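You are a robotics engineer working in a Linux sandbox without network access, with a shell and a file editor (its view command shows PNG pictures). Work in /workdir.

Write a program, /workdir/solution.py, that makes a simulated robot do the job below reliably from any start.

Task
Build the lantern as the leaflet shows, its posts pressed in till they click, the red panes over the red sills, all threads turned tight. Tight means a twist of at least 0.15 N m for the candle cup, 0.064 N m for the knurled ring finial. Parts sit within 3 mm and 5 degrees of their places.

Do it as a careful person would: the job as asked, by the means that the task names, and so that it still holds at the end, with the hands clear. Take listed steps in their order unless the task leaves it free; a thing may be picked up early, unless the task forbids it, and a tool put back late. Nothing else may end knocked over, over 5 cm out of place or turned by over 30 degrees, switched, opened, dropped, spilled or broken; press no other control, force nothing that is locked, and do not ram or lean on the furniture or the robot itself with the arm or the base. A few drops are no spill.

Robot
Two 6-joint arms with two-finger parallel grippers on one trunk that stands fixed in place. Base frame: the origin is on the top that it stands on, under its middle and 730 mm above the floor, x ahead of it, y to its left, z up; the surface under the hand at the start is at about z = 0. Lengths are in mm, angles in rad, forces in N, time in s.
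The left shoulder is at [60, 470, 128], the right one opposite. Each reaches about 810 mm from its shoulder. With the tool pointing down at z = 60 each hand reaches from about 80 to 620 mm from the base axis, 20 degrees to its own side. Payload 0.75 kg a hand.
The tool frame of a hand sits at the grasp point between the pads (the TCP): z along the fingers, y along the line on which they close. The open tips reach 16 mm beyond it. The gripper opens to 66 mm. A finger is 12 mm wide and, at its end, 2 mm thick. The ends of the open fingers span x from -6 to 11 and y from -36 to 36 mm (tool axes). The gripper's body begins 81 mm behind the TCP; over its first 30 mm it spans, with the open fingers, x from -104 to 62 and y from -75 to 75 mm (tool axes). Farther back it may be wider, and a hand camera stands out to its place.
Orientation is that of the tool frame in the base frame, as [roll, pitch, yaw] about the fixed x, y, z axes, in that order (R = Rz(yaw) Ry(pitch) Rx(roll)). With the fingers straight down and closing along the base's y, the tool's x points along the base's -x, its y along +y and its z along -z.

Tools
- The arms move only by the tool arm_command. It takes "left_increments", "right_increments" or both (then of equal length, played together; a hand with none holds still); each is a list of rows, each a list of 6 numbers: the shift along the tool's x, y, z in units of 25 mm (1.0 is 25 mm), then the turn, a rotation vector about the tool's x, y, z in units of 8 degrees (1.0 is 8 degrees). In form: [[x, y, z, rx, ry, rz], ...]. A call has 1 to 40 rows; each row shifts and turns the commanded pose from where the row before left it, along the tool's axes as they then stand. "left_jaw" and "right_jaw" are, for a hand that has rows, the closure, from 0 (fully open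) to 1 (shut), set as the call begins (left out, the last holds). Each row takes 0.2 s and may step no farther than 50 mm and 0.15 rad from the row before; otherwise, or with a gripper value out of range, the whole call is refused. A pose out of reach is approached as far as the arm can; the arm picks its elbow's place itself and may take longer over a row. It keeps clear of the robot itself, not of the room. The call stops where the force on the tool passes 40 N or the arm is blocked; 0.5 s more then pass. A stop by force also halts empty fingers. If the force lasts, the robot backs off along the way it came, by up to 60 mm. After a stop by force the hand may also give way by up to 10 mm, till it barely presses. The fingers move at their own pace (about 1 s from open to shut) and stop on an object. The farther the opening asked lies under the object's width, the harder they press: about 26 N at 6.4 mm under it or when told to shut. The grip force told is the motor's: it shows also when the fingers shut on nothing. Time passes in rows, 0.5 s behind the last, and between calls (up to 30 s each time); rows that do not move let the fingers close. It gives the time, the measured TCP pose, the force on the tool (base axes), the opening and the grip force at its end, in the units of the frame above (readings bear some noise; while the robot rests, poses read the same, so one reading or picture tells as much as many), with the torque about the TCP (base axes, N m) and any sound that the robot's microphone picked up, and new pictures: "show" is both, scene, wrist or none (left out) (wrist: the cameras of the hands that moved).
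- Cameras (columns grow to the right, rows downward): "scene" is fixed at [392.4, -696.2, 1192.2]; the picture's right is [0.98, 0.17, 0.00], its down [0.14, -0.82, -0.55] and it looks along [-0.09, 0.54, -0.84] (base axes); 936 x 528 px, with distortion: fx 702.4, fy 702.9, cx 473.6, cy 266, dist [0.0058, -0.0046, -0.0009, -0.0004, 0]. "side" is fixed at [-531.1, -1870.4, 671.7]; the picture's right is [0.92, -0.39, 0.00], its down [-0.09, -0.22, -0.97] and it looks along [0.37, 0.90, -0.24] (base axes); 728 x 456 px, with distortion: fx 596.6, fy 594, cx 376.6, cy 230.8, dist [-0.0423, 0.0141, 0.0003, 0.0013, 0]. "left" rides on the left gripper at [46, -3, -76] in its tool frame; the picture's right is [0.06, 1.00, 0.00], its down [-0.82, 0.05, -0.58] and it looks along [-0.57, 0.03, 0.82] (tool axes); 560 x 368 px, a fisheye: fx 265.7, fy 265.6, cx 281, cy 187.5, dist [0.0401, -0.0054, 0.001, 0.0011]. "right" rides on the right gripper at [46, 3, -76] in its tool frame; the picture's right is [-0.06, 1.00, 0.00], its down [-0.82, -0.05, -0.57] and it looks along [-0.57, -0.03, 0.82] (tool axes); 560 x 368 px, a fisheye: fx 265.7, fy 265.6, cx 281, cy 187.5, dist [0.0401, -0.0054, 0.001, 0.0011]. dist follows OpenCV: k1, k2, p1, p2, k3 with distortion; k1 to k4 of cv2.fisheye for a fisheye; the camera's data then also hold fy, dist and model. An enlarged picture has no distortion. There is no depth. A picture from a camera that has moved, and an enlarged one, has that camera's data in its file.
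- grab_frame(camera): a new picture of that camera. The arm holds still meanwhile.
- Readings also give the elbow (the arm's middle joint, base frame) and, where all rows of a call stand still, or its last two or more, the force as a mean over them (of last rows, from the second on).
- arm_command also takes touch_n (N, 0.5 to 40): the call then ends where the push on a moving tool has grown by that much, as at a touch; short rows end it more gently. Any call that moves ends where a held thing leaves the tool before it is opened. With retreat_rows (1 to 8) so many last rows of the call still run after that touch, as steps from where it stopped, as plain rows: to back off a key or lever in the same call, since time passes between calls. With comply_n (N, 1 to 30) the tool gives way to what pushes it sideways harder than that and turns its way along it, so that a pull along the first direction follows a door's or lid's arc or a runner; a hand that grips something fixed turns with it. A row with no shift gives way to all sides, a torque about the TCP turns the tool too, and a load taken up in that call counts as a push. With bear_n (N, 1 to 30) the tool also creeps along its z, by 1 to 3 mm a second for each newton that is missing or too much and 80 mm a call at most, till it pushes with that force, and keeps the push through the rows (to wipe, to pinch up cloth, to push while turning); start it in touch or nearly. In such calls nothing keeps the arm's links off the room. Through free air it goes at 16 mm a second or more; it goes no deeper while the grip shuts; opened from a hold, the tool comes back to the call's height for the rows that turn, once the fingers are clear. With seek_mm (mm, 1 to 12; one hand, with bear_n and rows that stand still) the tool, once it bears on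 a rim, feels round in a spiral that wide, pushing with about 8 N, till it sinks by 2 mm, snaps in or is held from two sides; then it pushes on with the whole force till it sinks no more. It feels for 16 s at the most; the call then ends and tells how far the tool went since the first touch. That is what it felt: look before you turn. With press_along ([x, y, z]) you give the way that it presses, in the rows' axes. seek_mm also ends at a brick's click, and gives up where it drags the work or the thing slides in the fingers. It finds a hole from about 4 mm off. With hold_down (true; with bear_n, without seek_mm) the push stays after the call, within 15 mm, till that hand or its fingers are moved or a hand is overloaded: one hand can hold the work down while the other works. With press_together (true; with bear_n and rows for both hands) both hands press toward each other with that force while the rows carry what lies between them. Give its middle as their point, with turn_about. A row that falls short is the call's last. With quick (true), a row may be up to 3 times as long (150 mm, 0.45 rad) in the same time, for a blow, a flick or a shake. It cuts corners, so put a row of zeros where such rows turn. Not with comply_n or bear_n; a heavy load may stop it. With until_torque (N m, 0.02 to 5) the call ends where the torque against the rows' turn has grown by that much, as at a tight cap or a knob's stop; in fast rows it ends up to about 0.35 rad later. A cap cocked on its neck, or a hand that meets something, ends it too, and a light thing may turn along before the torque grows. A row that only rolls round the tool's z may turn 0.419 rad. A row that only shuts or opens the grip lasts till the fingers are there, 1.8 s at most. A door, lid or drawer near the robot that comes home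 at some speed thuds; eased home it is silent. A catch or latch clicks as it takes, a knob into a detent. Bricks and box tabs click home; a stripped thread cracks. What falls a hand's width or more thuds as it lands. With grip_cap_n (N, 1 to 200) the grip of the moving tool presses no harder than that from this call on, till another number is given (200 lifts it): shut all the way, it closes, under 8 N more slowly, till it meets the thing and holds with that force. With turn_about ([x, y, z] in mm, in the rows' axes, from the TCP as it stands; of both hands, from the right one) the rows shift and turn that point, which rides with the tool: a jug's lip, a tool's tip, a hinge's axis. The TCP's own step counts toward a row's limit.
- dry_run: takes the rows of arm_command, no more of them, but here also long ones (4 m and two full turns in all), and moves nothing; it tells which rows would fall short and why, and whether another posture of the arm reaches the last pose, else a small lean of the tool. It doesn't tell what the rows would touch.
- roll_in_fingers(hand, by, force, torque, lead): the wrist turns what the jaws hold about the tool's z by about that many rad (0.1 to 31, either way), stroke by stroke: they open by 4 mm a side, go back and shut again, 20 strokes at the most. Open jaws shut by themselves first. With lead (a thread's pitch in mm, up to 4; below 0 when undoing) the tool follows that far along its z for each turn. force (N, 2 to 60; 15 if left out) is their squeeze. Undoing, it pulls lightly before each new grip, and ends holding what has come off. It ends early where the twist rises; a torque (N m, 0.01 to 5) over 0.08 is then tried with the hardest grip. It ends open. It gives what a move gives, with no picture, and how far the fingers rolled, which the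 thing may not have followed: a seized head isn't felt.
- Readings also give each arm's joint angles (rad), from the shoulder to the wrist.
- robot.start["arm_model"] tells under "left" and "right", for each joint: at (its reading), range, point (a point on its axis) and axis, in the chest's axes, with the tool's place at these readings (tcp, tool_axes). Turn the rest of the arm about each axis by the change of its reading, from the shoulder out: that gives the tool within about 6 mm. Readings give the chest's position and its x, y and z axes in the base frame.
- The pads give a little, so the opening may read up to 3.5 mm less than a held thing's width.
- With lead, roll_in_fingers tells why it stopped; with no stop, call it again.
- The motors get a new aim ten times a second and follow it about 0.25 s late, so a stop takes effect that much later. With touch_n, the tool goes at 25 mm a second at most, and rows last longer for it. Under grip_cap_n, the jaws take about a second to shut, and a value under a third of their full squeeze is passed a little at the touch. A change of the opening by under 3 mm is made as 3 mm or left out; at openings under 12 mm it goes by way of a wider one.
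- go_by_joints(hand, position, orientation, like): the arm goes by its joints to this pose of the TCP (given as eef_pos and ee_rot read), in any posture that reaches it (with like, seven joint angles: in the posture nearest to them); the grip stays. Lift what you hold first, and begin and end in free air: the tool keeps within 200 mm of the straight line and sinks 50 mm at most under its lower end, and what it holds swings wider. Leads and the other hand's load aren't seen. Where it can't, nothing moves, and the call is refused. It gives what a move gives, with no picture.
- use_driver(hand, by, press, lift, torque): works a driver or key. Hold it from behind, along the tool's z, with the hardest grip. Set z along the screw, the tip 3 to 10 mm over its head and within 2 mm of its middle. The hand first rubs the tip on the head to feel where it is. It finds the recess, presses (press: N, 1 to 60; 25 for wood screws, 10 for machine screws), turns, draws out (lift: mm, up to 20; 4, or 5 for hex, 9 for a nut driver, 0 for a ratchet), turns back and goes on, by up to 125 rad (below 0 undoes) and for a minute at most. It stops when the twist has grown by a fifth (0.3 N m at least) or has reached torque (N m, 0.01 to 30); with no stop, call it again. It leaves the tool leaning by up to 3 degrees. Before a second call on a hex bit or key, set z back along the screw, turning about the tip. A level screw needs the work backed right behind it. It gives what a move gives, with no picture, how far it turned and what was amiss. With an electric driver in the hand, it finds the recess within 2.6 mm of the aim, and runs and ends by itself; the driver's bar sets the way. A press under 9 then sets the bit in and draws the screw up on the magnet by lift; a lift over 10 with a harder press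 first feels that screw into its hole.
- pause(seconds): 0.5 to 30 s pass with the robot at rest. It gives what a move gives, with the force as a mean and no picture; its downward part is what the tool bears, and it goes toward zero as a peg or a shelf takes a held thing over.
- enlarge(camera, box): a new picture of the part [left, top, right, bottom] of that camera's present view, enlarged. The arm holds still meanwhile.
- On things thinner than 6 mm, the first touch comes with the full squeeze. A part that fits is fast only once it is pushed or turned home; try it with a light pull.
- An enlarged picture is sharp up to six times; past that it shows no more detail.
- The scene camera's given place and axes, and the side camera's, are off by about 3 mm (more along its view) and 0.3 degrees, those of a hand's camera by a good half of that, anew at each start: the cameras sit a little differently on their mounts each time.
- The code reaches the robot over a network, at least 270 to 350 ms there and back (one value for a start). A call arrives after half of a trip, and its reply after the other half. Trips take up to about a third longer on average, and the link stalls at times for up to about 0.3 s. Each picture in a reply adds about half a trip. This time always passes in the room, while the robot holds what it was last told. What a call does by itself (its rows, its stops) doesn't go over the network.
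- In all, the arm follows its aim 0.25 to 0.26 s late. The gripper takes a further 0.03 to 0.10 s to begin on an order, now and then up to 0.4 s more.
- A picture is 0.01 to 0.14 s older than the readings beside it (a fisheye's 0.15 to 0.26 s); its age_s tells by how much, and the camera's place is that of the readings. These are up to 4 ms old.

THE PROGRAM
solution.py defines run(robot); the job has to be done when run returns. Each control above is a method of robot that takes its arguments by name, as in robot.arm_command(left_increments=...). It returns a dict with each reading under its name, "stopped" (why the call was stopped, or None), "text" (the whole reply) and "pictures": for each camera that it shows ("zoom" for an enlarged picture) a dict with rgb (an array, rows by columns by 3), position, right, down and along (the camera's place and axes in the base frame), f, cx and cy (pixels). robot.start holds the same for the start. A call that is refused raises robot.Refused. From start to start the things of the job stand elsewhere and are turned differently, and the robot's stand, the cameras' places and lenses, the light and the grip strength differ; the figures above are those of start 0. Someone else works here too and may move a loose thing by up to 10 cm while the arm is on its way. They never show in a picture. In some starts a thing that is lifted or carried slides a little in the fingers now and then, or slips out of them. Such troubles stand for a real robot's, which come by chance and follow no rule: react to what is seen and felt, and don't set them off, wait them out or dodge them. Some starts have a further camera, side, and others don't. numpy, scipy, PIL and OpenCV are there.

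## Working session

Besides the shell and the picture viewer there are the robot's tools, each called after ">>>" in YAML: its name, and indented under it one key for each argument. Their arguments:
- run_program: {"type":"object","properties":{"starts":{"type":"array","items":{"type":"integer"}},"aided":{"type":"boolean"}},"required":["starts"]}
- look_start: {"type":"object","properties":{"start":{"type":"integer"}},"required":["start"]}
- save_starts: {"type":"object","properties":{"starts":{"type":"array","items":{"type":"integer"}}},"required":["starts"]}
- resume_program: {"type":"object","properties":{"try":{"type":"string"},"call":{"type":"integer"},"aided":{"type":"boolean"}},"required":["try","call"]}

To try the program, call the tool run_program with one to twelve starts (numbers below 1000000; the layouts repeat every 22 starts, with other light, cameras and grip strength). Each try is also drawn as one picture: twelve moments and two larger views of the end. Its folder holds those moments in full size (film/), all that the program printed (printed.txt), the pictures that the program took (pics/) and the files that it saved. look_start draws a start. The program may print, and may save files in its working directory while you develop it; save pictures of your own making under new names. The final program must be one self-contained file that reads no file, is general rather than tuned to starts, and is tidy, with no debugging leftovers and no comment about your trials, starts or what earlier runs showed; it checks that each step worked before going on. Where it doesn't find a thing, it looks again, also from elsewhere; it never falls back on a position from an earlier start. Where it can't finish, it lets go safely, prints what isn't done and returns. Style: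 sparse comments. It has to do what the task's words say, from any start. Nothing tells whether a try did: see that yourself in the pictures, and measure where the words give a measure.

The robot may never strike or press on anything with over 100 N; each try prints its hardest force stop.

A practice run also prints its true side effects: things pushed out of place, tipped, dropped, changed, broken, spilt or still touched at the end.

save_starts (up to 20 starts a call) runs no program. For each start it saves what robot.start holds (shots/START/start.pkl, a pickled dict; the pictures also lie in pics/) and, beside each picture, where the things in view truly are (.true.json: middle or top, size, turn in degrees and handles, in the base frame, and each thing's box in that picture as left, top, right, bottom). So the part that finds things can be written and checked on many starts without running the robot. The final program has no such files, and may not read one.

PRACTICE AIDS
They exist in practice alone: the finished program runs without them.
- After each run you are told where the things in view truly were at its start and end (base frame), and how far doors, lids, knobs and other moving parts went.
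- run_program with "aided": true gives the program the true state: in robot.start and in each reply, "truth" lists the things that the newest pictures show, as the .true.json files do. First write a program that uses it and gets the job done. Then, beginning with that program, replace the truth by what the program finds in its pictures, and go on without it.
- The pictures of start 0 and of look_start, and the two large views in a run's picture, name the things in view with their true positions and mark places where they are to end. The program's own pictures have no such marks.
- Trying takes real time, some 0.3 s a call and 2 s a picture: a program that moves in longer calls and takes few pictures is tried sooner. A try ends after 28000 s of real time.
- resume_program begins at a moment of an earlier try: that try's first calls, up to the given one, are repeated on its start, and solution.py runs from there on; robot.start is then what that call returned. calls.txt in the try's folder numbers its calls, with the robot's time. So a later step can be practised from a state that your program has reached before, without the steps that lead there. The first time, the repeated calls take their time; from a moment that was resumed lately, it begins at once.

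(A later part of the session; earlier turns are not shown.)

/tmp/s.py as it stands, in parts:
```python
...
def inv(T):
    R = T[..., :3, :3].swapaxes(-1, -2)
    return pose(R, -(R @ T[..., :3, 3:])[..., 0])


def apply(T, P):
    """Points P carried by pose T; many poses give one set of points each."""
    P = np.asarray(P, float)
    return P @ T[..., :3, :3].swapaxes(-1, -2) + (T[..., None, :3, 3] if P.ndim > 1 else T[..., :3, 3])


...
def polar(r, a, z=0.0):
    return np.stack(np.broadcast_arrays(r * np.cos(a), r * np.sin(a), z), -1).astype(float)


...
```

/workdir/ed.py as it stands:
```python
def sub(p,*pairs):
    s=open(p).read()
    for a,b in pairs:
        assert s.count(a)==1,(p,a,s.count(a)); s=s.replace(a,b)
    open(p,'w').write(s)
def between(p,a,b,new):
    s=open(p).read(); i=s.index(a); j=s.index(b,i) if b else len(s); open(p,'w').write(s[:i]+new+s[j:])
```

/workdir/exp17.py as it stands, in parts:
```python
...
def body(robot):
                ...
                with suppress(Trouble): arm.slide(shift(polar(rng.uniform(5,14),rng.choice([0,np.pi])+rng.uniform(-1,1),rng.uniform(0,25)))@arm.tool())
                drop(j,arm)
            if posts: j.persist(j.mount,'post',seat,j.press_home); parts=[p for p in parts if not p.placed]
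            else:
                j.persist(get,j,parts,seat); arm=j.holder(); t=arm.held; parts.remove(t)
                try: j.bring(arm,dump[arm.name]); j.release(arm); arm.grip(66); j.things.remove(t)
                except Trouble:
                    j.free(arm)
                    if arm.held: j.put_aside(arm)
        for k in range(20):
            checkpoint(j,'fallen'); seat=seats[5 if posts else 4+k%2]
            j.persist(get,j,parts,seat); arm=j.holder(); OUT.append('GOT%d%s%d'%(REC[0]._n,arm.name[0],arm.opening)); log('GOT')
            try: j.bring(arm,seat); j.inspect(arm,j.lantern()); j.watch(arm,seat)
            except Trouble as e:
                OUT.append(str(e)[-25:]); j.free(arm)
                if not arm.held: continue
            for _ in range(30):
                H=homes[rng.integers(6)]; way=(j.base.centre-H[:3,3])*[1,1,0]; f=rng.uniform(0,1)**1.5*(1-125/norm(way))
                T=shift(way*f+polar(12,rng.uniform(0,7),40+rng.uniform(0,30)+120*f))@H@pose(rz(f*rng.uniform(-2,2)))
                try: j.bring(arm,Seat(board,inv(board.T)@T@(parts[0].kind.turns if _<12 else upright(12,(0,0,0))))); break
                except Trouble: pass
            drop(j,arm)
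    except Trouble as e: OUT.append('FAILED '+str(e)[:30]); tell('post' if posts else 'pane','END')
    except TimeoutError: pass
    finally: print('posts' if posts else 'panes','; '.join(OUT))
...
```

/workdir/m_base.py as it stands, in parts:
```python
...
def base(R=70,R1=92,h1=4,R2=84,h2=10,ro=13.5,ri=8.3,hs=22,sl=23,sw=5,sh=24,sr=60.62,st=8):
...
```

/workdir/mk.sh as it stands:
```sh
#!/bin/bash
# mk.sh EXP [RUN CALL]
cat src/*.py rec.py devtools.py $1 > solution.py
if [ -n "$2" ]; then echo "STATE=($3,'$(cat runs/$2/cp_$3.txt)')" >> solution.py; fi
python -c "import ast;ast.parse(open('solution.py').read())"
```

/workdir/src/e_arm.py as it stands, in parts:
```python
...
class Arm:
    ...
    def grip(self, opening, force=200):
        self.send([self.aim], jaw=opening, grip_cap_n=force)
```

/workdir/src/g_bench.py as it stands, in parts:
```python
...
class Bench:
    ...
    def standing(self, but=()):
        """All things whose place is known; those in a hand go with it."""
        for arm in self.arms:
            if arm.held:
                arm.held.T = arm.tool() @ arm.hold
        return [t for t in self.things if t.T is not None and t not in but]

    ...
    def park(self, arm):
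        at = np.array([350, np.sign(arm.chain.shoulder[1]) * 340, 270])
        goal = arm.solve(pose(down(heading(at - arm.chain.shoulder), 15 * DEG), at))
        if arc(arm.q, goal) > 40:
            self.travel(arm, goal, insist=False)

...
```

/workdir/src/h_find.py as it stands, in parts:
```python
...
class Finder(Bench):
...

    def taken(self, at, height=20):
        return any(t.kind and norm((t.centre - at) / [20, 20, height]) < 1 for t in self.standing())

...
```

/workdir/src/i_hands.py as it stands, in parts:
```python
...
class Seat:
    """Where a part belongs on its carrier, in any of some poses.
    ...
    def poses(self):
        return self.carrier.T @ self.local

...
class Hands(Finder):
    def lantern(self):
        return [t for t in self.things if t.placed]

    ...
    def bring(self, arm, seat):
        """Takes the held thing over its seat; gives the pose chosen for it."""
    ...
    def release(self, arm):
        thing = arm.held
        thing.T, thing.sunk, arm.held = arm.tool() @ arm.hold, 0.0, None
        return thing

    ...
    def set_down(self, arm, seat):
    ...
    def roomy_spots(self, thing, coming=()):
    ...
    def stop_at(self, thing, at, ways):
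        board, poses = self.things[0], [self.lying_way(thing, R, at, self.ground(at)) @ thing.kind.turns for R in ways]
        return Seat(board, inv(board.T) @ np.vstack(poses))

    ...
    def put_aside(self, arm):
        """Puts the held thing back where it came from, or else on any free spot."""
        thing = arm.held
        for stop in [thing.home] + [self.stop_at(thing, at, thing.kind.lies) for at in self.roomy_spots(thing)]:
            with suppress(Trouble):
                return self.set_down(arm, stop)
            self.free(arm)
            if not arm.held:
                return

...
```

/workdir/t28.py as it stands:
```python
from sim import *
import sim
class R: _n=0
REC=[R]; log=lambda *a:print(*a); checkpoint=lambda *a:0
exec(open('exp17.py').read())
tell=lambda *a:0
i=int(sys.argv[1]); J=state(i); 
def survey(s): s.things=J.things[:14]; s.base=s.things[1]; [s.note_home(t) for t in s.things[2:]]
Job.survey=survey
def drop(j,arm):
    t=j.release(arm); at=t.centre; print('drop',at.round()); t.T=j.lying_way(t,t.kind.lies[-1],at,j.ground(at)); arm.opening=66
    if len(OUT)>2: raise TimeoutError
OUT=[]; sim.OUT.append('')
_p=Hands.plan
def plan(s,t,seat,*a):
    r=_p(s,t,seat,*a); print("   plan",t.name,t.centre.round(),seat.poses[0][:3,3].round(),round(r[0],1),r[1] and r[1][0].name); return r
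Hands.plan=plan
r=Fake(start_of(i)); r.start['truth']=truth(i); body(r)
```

```bash
cd /workdir && export OMP_NUM_THREADS=1 OPENBLAS_NUM_THREADS=1 && sed -i 's/^r=Fake(start_of(i))/_b=Hands.bring\ndef bring(s,arm,seat):\n    try: return _b(s,arm,seat)\n    except Trouble as e: print("  bring",arm.name,seat.poses[0][:3,3].round(),e,arm.q.round(2),s.other(arm).q.round(2),s.clearance(arm,arm.q)); raise\nHands.bring=bring\nr=Fake(start_of(i))/' t28.py; (for i in 3; do timeout 500 python t28.py $i | grep -v plan; done > o1.txt 2>&1 &); for i in 1 ; do timeout 500 python t28.py $i | grep -v plan; done | cut -c1-220 | head -36; sleep 20; cat o1.txt | cut -c1-220 | head -20
```

```text
drop [ 432. -184.  111.]
GOT
  bring left [ 450. -174.   81.] the red pane cannot be put in as it is held [-0.96  0.6   0.74 -0.2   1.52  0.61] [ 1.43  0.2   1.52 -0.71  0.98  1.15] [14.]
  bring left [ 356. -156.   81.] the red pane cannot be put in as it is held [-0.96  0.6   0.74 -0.2   1.52  0.61] [ 1.43  0.2   1.52 -0.71  0.98  1.15] [14.]
  bring left [ 444. -154.   89.] the red pane cannot be put in as it is held [-0.96  0.6   0.74 -0.2   1.52  0.61] [ 1.43  0.2   1.52 -0.71  0.98  1.15] [14.]
  bring left [ 286. -252.   55.] the red pane cannot be put in as it is held [-0.96  0.6   0.74 -0.2   1.52  0.61] [ 1.43  0.2   1.52 -0.71  0.98  1.15] [14.]
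  bring left [ 305. -206.   96.] the red pane cannot be put in as it is held [-0.96  0.6   0.74 -0.2   1.52  0.61] [ 1.43  0.2   1.52 -0.71  0.98  1.15] [14.]
  bring left [ 423. -111.  108.] the red pane cannot be put in as it is held [-0.96  0.6   0.74 -0.2   1.52  0.61] [ 1.43  0.2   1.52 -0.71  0.98  1.15] [14.]
  bring left [ 369. -152.   80.] the red pane cannot be put in as it is held [-0.96  0.6   0.74 -0.2   1.52  0.61] [ 1.43  0.2   1.52 -0.71  0.98  1.15] [14.]
  bring left [ 445. -185.   60.] the red pane cannot be put in as it is held [-0.96  0.6   0.74 -0.2   1.52  0.61] [ 1.43  0.2   1.52 -0.71  0.98  1.15] [14.]
  bring left [ 440. -195.   67.] the red pane cannot be put in as it is held [-0.96  0.6   0.74 -0.2   1.52  0.61] [ 1.43  0.2   1.52 -0.71  0.98  1.15] [14.]
  bring left [ 433. -193.   66.] the red pane cannot be put in as it is held [-0.96  0.6   0.74 -0.2   1.52  0.61] [ 1.43  0.2   1.52 -0.71  0.98  1.15] [14.]
  bring left [ 449. -172.   76.] the red pane cannot be put in as it is held [-0.96  0.6   0.74 -0.2   1.52  0.61] [ 1.43  0.2   1.52 -0.71  0.98  1.15] [14.]
  bring left [ 436. -132.  102.] the red pane cannot be put in as it is held [-0.96  0.6   0.74 -0.2   1.52  0.61] [ 1.43  0.2   1.52 -0.71  0.98  1.15] [14.]
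  bring left [ 371. -173.   98.] the red pane cannot be put in as it is held [-0.96  0.6   0.74 -0.2   1.52  0.61] [ 1.43  0.2   1.52 -0.71  0.98  1.15] [14.]
  bring left [ 434. -139.   78.] the red pane cannot be put in as it is held [-0.96  0.6   0.74 -0.2   1.52  0.61] [ 1.43  0.2   1.52 -0.71  0.98  1.15] [14.]
  bring left [ 381. -107.  109.] the red pane cannot be put in as it is held [-0.96  0.6   0.74 -0.2   1.52  0.61] [ 1.43  0.2   1.52 -0.71  0.98  1.15] [14.]
  bring left [ 427. -154.  101.] the red pane cannot be put in as it is held [-0.96  0.6   0.74 -0.2   1.52  0.61] [ 1.43  0.2   1.52 -0.71  0.98  1.15] [14.]
  bring left [ 309. -231.   76.] the red pane cannot be put in as it is held [-0.96  0.6   0.74 -0.2   1.52  0.61] [ 1.43  0.2   1.52 -0.71  0.98  1.15] [14.]
  bring left [ 437. -201.   97.] the red pane cannot be put in as it is held [-0.96  0.6   0.74 -0.2   1.52  0.61] [ 1.43  0.2   1.52 -0.71  0.98  1.15] [14.]
  bring left [ 304. -180.   83.] the red pane cannot be put in as it is held [-0.96  0.6   0.74 -0.2   1.52  0.61] [ 1.43  0.2   1.52 -0.71  0.98  1.15] [14.]
  bring left [ 381. -124.  101.] the red pane cannot be put in as it is held [-0.96  0.6   0.74 -0.2   1.52  0.61] [ 1.43  0.2   1.52 -0.71  0.98  1.15] [14.]
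  bring left [ 314. -147.   75.] the red pane cannot be put in as it is held [-0.96  0.6   0.74 -0.2   1.52  0.61] [ 1.43  0.2   1.52 -0.71  0.98  1.15] [14.]
  bring left [ 306. -159.   69.] the red pane cannot be put in as it is held [-0.96  0.6   0.74 -0.2   1.52  0.61] [ 1.43  0.2   1.52 -0.71  0.98  1.15] [14.]
  bring left [ 447. -168.   60.] the red pane cannot be put in as it is held [-0.96  0.6   0.74 -0.2   1.52  0.61] [ 1.43  0.2   1.52 -0.71  0.98  1.15] [14.]
  bring left [ 358. -135.   92.] the red pane cannot be put in as it is held [-0.96  0.6   0.74 -0.2   1.52  0.61] [ 1.43  0.2   1.52 -0.71  0.98  1.15] [14.]
  bring left [ 428. -183.   70.] the red pane cannot be put in as it is held [-0.96  0.6   0.74 -0.2   1.52  0.61] [ 1.43  0.2   1.52 -0.71  0.98  1.15] [14.]
  bring left [ 358. -203.   87.] the red pane cannot be put in as it is held [-0.96  0.6   0.74 -0.2   1.52  0.61] [ 1.43  0.2   1.52 -0.71  0.98  1.15] [14.]
  bring left [ 424. -261.   73.] the red pane cannot be put in as it is held [-0.96  0.6   0.74 -0.2   1.52  0.61] [ 1.43  0.2   1.52 -0.71  0.98  1.15] [14.]
  bring left [ 311. -228.   95.] the red pane cannot be put in as it is held [-0.96  0.6   0.74 -0.2   1.52  0.61] [ 1.43  0.2   1.52 -0.71  0.98  1.15] [14.]
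  bring left [ 376. -177.   69.] the red pane cannot be put in as it is held [-0.96  0.6   0.74 -0.2   1.52  0.61] [ 1.43  0.2   1.52 -0.71  0.98  1.15] [14.]
  bring left [ 354. -233.   66.] the red pane cannot be put in as it is held [-0.96  0.6   0.74 -0.2   1.52  0.61] [ 1.43  0.2   1.52 -0.71  0.98  1.15] [14.]
drop [324.  18. 209.]
panes GOT0l0; 0:no way to grip red pan; 0:no way to grip red pan; 0:no way to grip red pan; 0:no way to grip red pan; 0:no way to grip red pan; 0:no way to grip red pan; 0:no way to grip red pan; FAILED no way to grip th
Traceback (most recent call last):
  File "/workdir/t28.py", line 23, in <module>
    r=Fake(start_of(i)); r.start['truth']=truth(i); body(r)
                                                    ~~~~^^^
  File "<string>", line 43, in body
ValueError: list.remove(x): x not in list
drop [ 259. -203.  104.]
  bring left [709. 359.  50.] the red pane cannot be put in as it is held [-0.6   0.69  1.24 -1.67  1.52  0.32] [ 1.59  0.24  1.91 -1.78  1.11  0.61] [39.55]
  bring left [ 409. -224.   10.] the red pane cannot be put in as it is held [-0.6   0.69  1.24 -1.67  1.52  0.32] [ 1.59  0.24  1.91 -1.78  1.11  0.61] [39.55]
  bring left [150. 140.   1.] the red pane cannot be put in as it is held [-0.6   0.69  1.24 -1.67  1.52  0.32] [ 1.59  0.24  1.91 -1.78  1.11  0.61] [39.55]
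  bring left [150. 200.   1.] the red pane cannot be put in as it is held [-0.6   0.69  1.24 -1.67  1.52  0.32] [ 1.59  0.24  1.91 -1.78  1.11  0.61] [39.55]
  bring left [120. -70.   1.] the red pane cannot be put in as it is held [-0.6   0.69  1.24 -1.67  1.52  0.32] [ 1.59  0.24  1.91 -1.78  1.11  0.61] [39.55]
  bring left [120. 260.   1.] the red pane cannot be put in as it is held [-0.6   0.69  1.24 -1.67  1.52  0.32] [ 1.59  0.24  1.91 -1.78  1.11  0.61] [39.55]
  bring left [120. 320.   1.] the red pane cannot be put in as it is held [-0.6   0.69  1.24 -1.67  1.52  0.32] [ 1.59  0.24  1.91 -1.78  1.11  0.61] [39.55]
  bring left [120. -10.   1.] the red pane cannot be put in as it is held [-0.6   0.69  1.24 -1.67  1.52  0.32] [ 1.59  0.24  1.91 -1.78  1.11  0.61] [39.55]
panes 
```

```bash
cd /workdir && export OMP_NUM_THREADS=1 OPENBLAS_NUM_THREADS=1 && python - <<'E'
from ed import sub
sub('src/i_hands.py',
('''        """Puts the held thing back where it came from, or else on any free spot."""
        thing = arm.held
        for stop in [thing.home] + [self.stop_at(thing, at, thing.kind.lies) for at in self.roomy_spots(thing)]:
            with suppress(Trouble):
                return self.set_down(arm, stop)
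''','''        """Puts the held thing back where it or one like it came from, or else on any free spot."""
        thing = arm.held
        homes = [t.home for t in (thing, *self.lantern()) if t.kind is thing.kind]
        stops = [home for home in homes if not self.taken(apply(home.poses[0], thing.shape.middle), but=[thing])]
        for stop in stops + [self.stop_at(thing, at, thing.kind.lies) for at in self.roomy_spots(thing)]:
            with suppress(Trouble):
                return self.set_down(arm, stop)
'''))
sub('src/h_find.py',("def taken(self, at, height=20):","def taken(self, at, height=20, but=()):"),("/ [20, 20, height]) < 1 for t in self.standing())","/ [20, 20, height]) < 1 for t in self.standing(but))"))
sub('exp17.py',("H=homes[rng.integers(6)];","H=homes[rng.integers(6) if posts or arm.name=='right' else 2];"),
("                    if arm.held: j.put_aside(arm)\n","                    if arm.held: j.put_aside(arm)\n                    if arm.held: j.park(arm); j.release(arm); arm.grip(66); j.things.remove(t)\n"))
E
./mk.sh exp17.py; (for i in 3; do timeout 500 python t28.py $i | grep -v plan; done > o1.txt 2>&1 &); for i in 1 7; do timeout 500 python t28.py $i | grep -v plan; done | cut -c1-120 | head -36;  cat o1.txt | cut -c1-120 | head -20
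```

```text
drop [ 432. -184.  111.]
GOT
  bring left [ 302. -155.   87.] the red pane cannot be put in as it is held [-0.96  0.6   0.74 -0.2   1.52  0.61] [ 1.4
  bring left [ 293. -160.   82.] the red pane cannot be put in as it is held [-0.96  0.6   0.74 -0.2   1.52  0.61] [ 1.4
  bring left [ 309. -165.   73.] the red pane cannot be put in as it is held [-0.96  0.6   0.74 -0.2   1.52  0.61] [ 1.4
  bring left [ 332. -115.   93.] the red pane cannot be put in as it is held [-0.96  0.6   0.74 -0.2   1.52  0.61] [ 1.4
  bring left [ 293. -168.   51.] the red pane cannot be put in as it is held [-0.96  0.6   0.74 -0.2   1.52  0.61] [ 1.4
  bring left [ 297. -150.   83.] the red pane cannot be put in as it is held [-0.96  0.6   0.74 -0.2   1.52  0.61] [ 1.4
  bring left [ 299. -183.   71.] the red pane cannot be put in as it is held [-0.96  0.6   0.74 -0.2   1.52  0.61] [ 1.4
  bring left [ 303. -148.   81.] the red pane cannot be put in as it is held [-0.96  0.6   0.74 -0.2   1.52  0.61] [ 1.4
  bring left [ 301. -182.   60.] the red pane cannot be put in as it is held [-0.96  0.6   0.74 -0.2   1.52  0.61] [ 1.4
  bring left [ 302. -177.   71.] the red pane cannot be put in as it is held [-0.96  0.6   0.74 -0.2   1.52  0.61] [ 1.4
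  bring left [ 331. -114.  106.] the red pane cannot be put in as it is held [-0.96  0.6   0.74 -0.2   1.52  0.61] [ 1.4
  bring left [ 329. -115.   93.] the red pane cannot be put in as it is held [-0.96  0.6   0.74 -0.2   1.52  0.61] [ 1.4
  bring left [ 322. -120.  105.] the red pane cannot be put in as it is held [-0.96  0.6   0.74 -0.2   1.52  0.61] [ 1.4
  bring left [ 321. -143.   82.] the red pane cannot be put in as it is held [-0.96  0.6   0.74 -0.2   1.52  0.61] [ 1.4
  bring left [ 323. -128.   97.] the red pane cannot be put in as it is held [-0.96  0.6   0.74 -0.2   1.52  0.61] [ 1.4
  bring left [ 289. -163.   79.] the red pane cannot be put in as it is held [-0.96  0.6   0.74 -0.2   1.52  0.61] [ 1.4
  bring left [336. -96. 115.] the red pane cannot be put in as it is held [-0.96  0.6   0.74 -0.2   1.52  0.61] [ 1.43  
  bring left [ 326. -117.   89.] the red pane cannot be put in as it is held [-0.96  0.6   0.74 -0.2   1.52  0.61] [ 1.4
  bring left [ 297. -139.  100.] the red pane cannot be put in as it is held [-0.96  0.6   0.74 -0.2   1.52  0.61] [ 1.4
  bring left [ 310. -128.  115.] the red pane cannot be put in as it is held [-0.96  0.6   0.74 -0.2   1.52  0.61] [ 1.4
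  bring left [ 298. -154.   64.] the red pane cannot be put in as it is held [-0.96  0.6   0.74 -0.2   1.52  0.61] [ 1.4
  bring left [ 331. -110.  124.] the red pane cannot be put in as it is held [-0.96  0.6   0.74 -0.2   1.52  0.61] [ 1.4
  bring left [ 315. -128.   89.] the red pane cannot be put in as it is held [-0.96  0.6   0.74 -0.2   1.52  0.61] [ 1.4
  bring left [ 287. -168.   70.] the red pane cannot be put in as it is held [-0.96  0.6   0.74 -0.2   1.52  0.61] [ 1.4
  bring left [322. -87. 127.] the red pane cannot be put in as it is held [-0.96  0.6   0.74 -0.2   1.52  0.61] [ 1.43  
  bring left [ 310. -165.   61.] the red pane cannot be put in as it is held [-0.96  0.6   0.74 -0.2   1.52  0.61] [ 1.4
  bring left [ 305. -127.   96.] the red pane cannot be put in as it is held [-0.96  0.6   0.74 -0.2   1.52  0.61] [ 1.4
  bring left [ 319. -114.   99.] the red pane cannot be put in as it is held [-0.96  0.6   0.74 -0.2   1.52  0.61] [ 1.4
  bring left [ 303. -150.   90.] the red pane cannot be put in as it is held [-0.96  0.6   0.74 -0.2   1.52  0.61] [ 1.4
  bring left [ 326. -132.   87.] the red pane cannot be put in as it is held [-0.96  0.6   0.74 -0.2   1.52  0.61] [ 1.4
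drop [324.  18. 209.]
panes GOT0l0; 0:no way to grip red pan; 0:no way to grip red pan; 0:no way to grip red pan; 0:no way to grip red pan; 0:
drop [ 433. -157.  123.]
GOT
drop [ 259. -203.  104.]
  bring left [709. 359.  50.] the red pane cannot be put in as it is held [-0.6   0.69  1.24 -1.67  1.52  0.32] [ 1.59  
  bring left [ 409. -224.   10.] the red pane cannot be put in as it is held [-0.6   0.69  1.24 -1.67  1.52  0.32] [ 1.5
  bring left [150. 140.   1.] the red pane cannot be put in as it is held [-0.6   0.69  1.24 -1.67  1.52  0.32] [ 1.59  
  bring left [150. 200.   1.] the red pane cannot be put in as it is held [-0.6   0.69  1.24 -1.67  1.52  0.32] [ 1.59  
  bring left [120. -70.   1.] the red pane cannot be put in as it is held [-0.6   0.69  1.24 -1.67  1.52  0.32] [ 1.59  
  bring left [120. 260.   1.] the red pane cannot be put in as it is held [-0.6   0.69  1.24 -1.67  1.52  0.32] [ 1.59  
  bring left [120. 320.   1.] the red pane cannot be put in as it is held [-0.6   0.69  1.24 -1.67  1.52  0.32] [ 1.59  
  bring left [120. -10.   1.] the red pane cannot be put in as it is held [-0.6   0.69  1.24 -1.67  1.52  0.32] [ 1.59  
GOT
drop [ 410. -224.  136.]
GOT
drop [ 294. -165.  165.]
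panes GOT0r0; GOT0l0; 0:no way to grip red pan; 0:no way to grip red pan; 0:no way to grip red pan; 0:no way to grip red
```

```bash
cd /workdir && export OMP_NUM_THREADS=1 OPENBLAS_NUM_THREADS=1 && python - <<'E'
from ed import sub
sub('exp17.py',("                try: j.bring(arm,Seat(board,inv(board.T)@T@","                if _>15: T[:3,3]=j.base.centre+polar(rng.uniform(150,190),rng.uniform(-3.3,-1.8),70)\n                try: j.bring(arm,Seat(board,inv(board.T)@T@"))
E
./mk.sh exp17.py; timeout 500 python t28.py 1 | grep -v -E "plan|bring"| cut -c1-120
```

```text
drop [ 432. -184.  111.]
GOT
drop [201.  21. 156.]
GOT
drop [316. -94. 189.]
GOT
drop [ 289. -157.  132.]
panes GOT0l0; GOT0l0; GOT0l0
```

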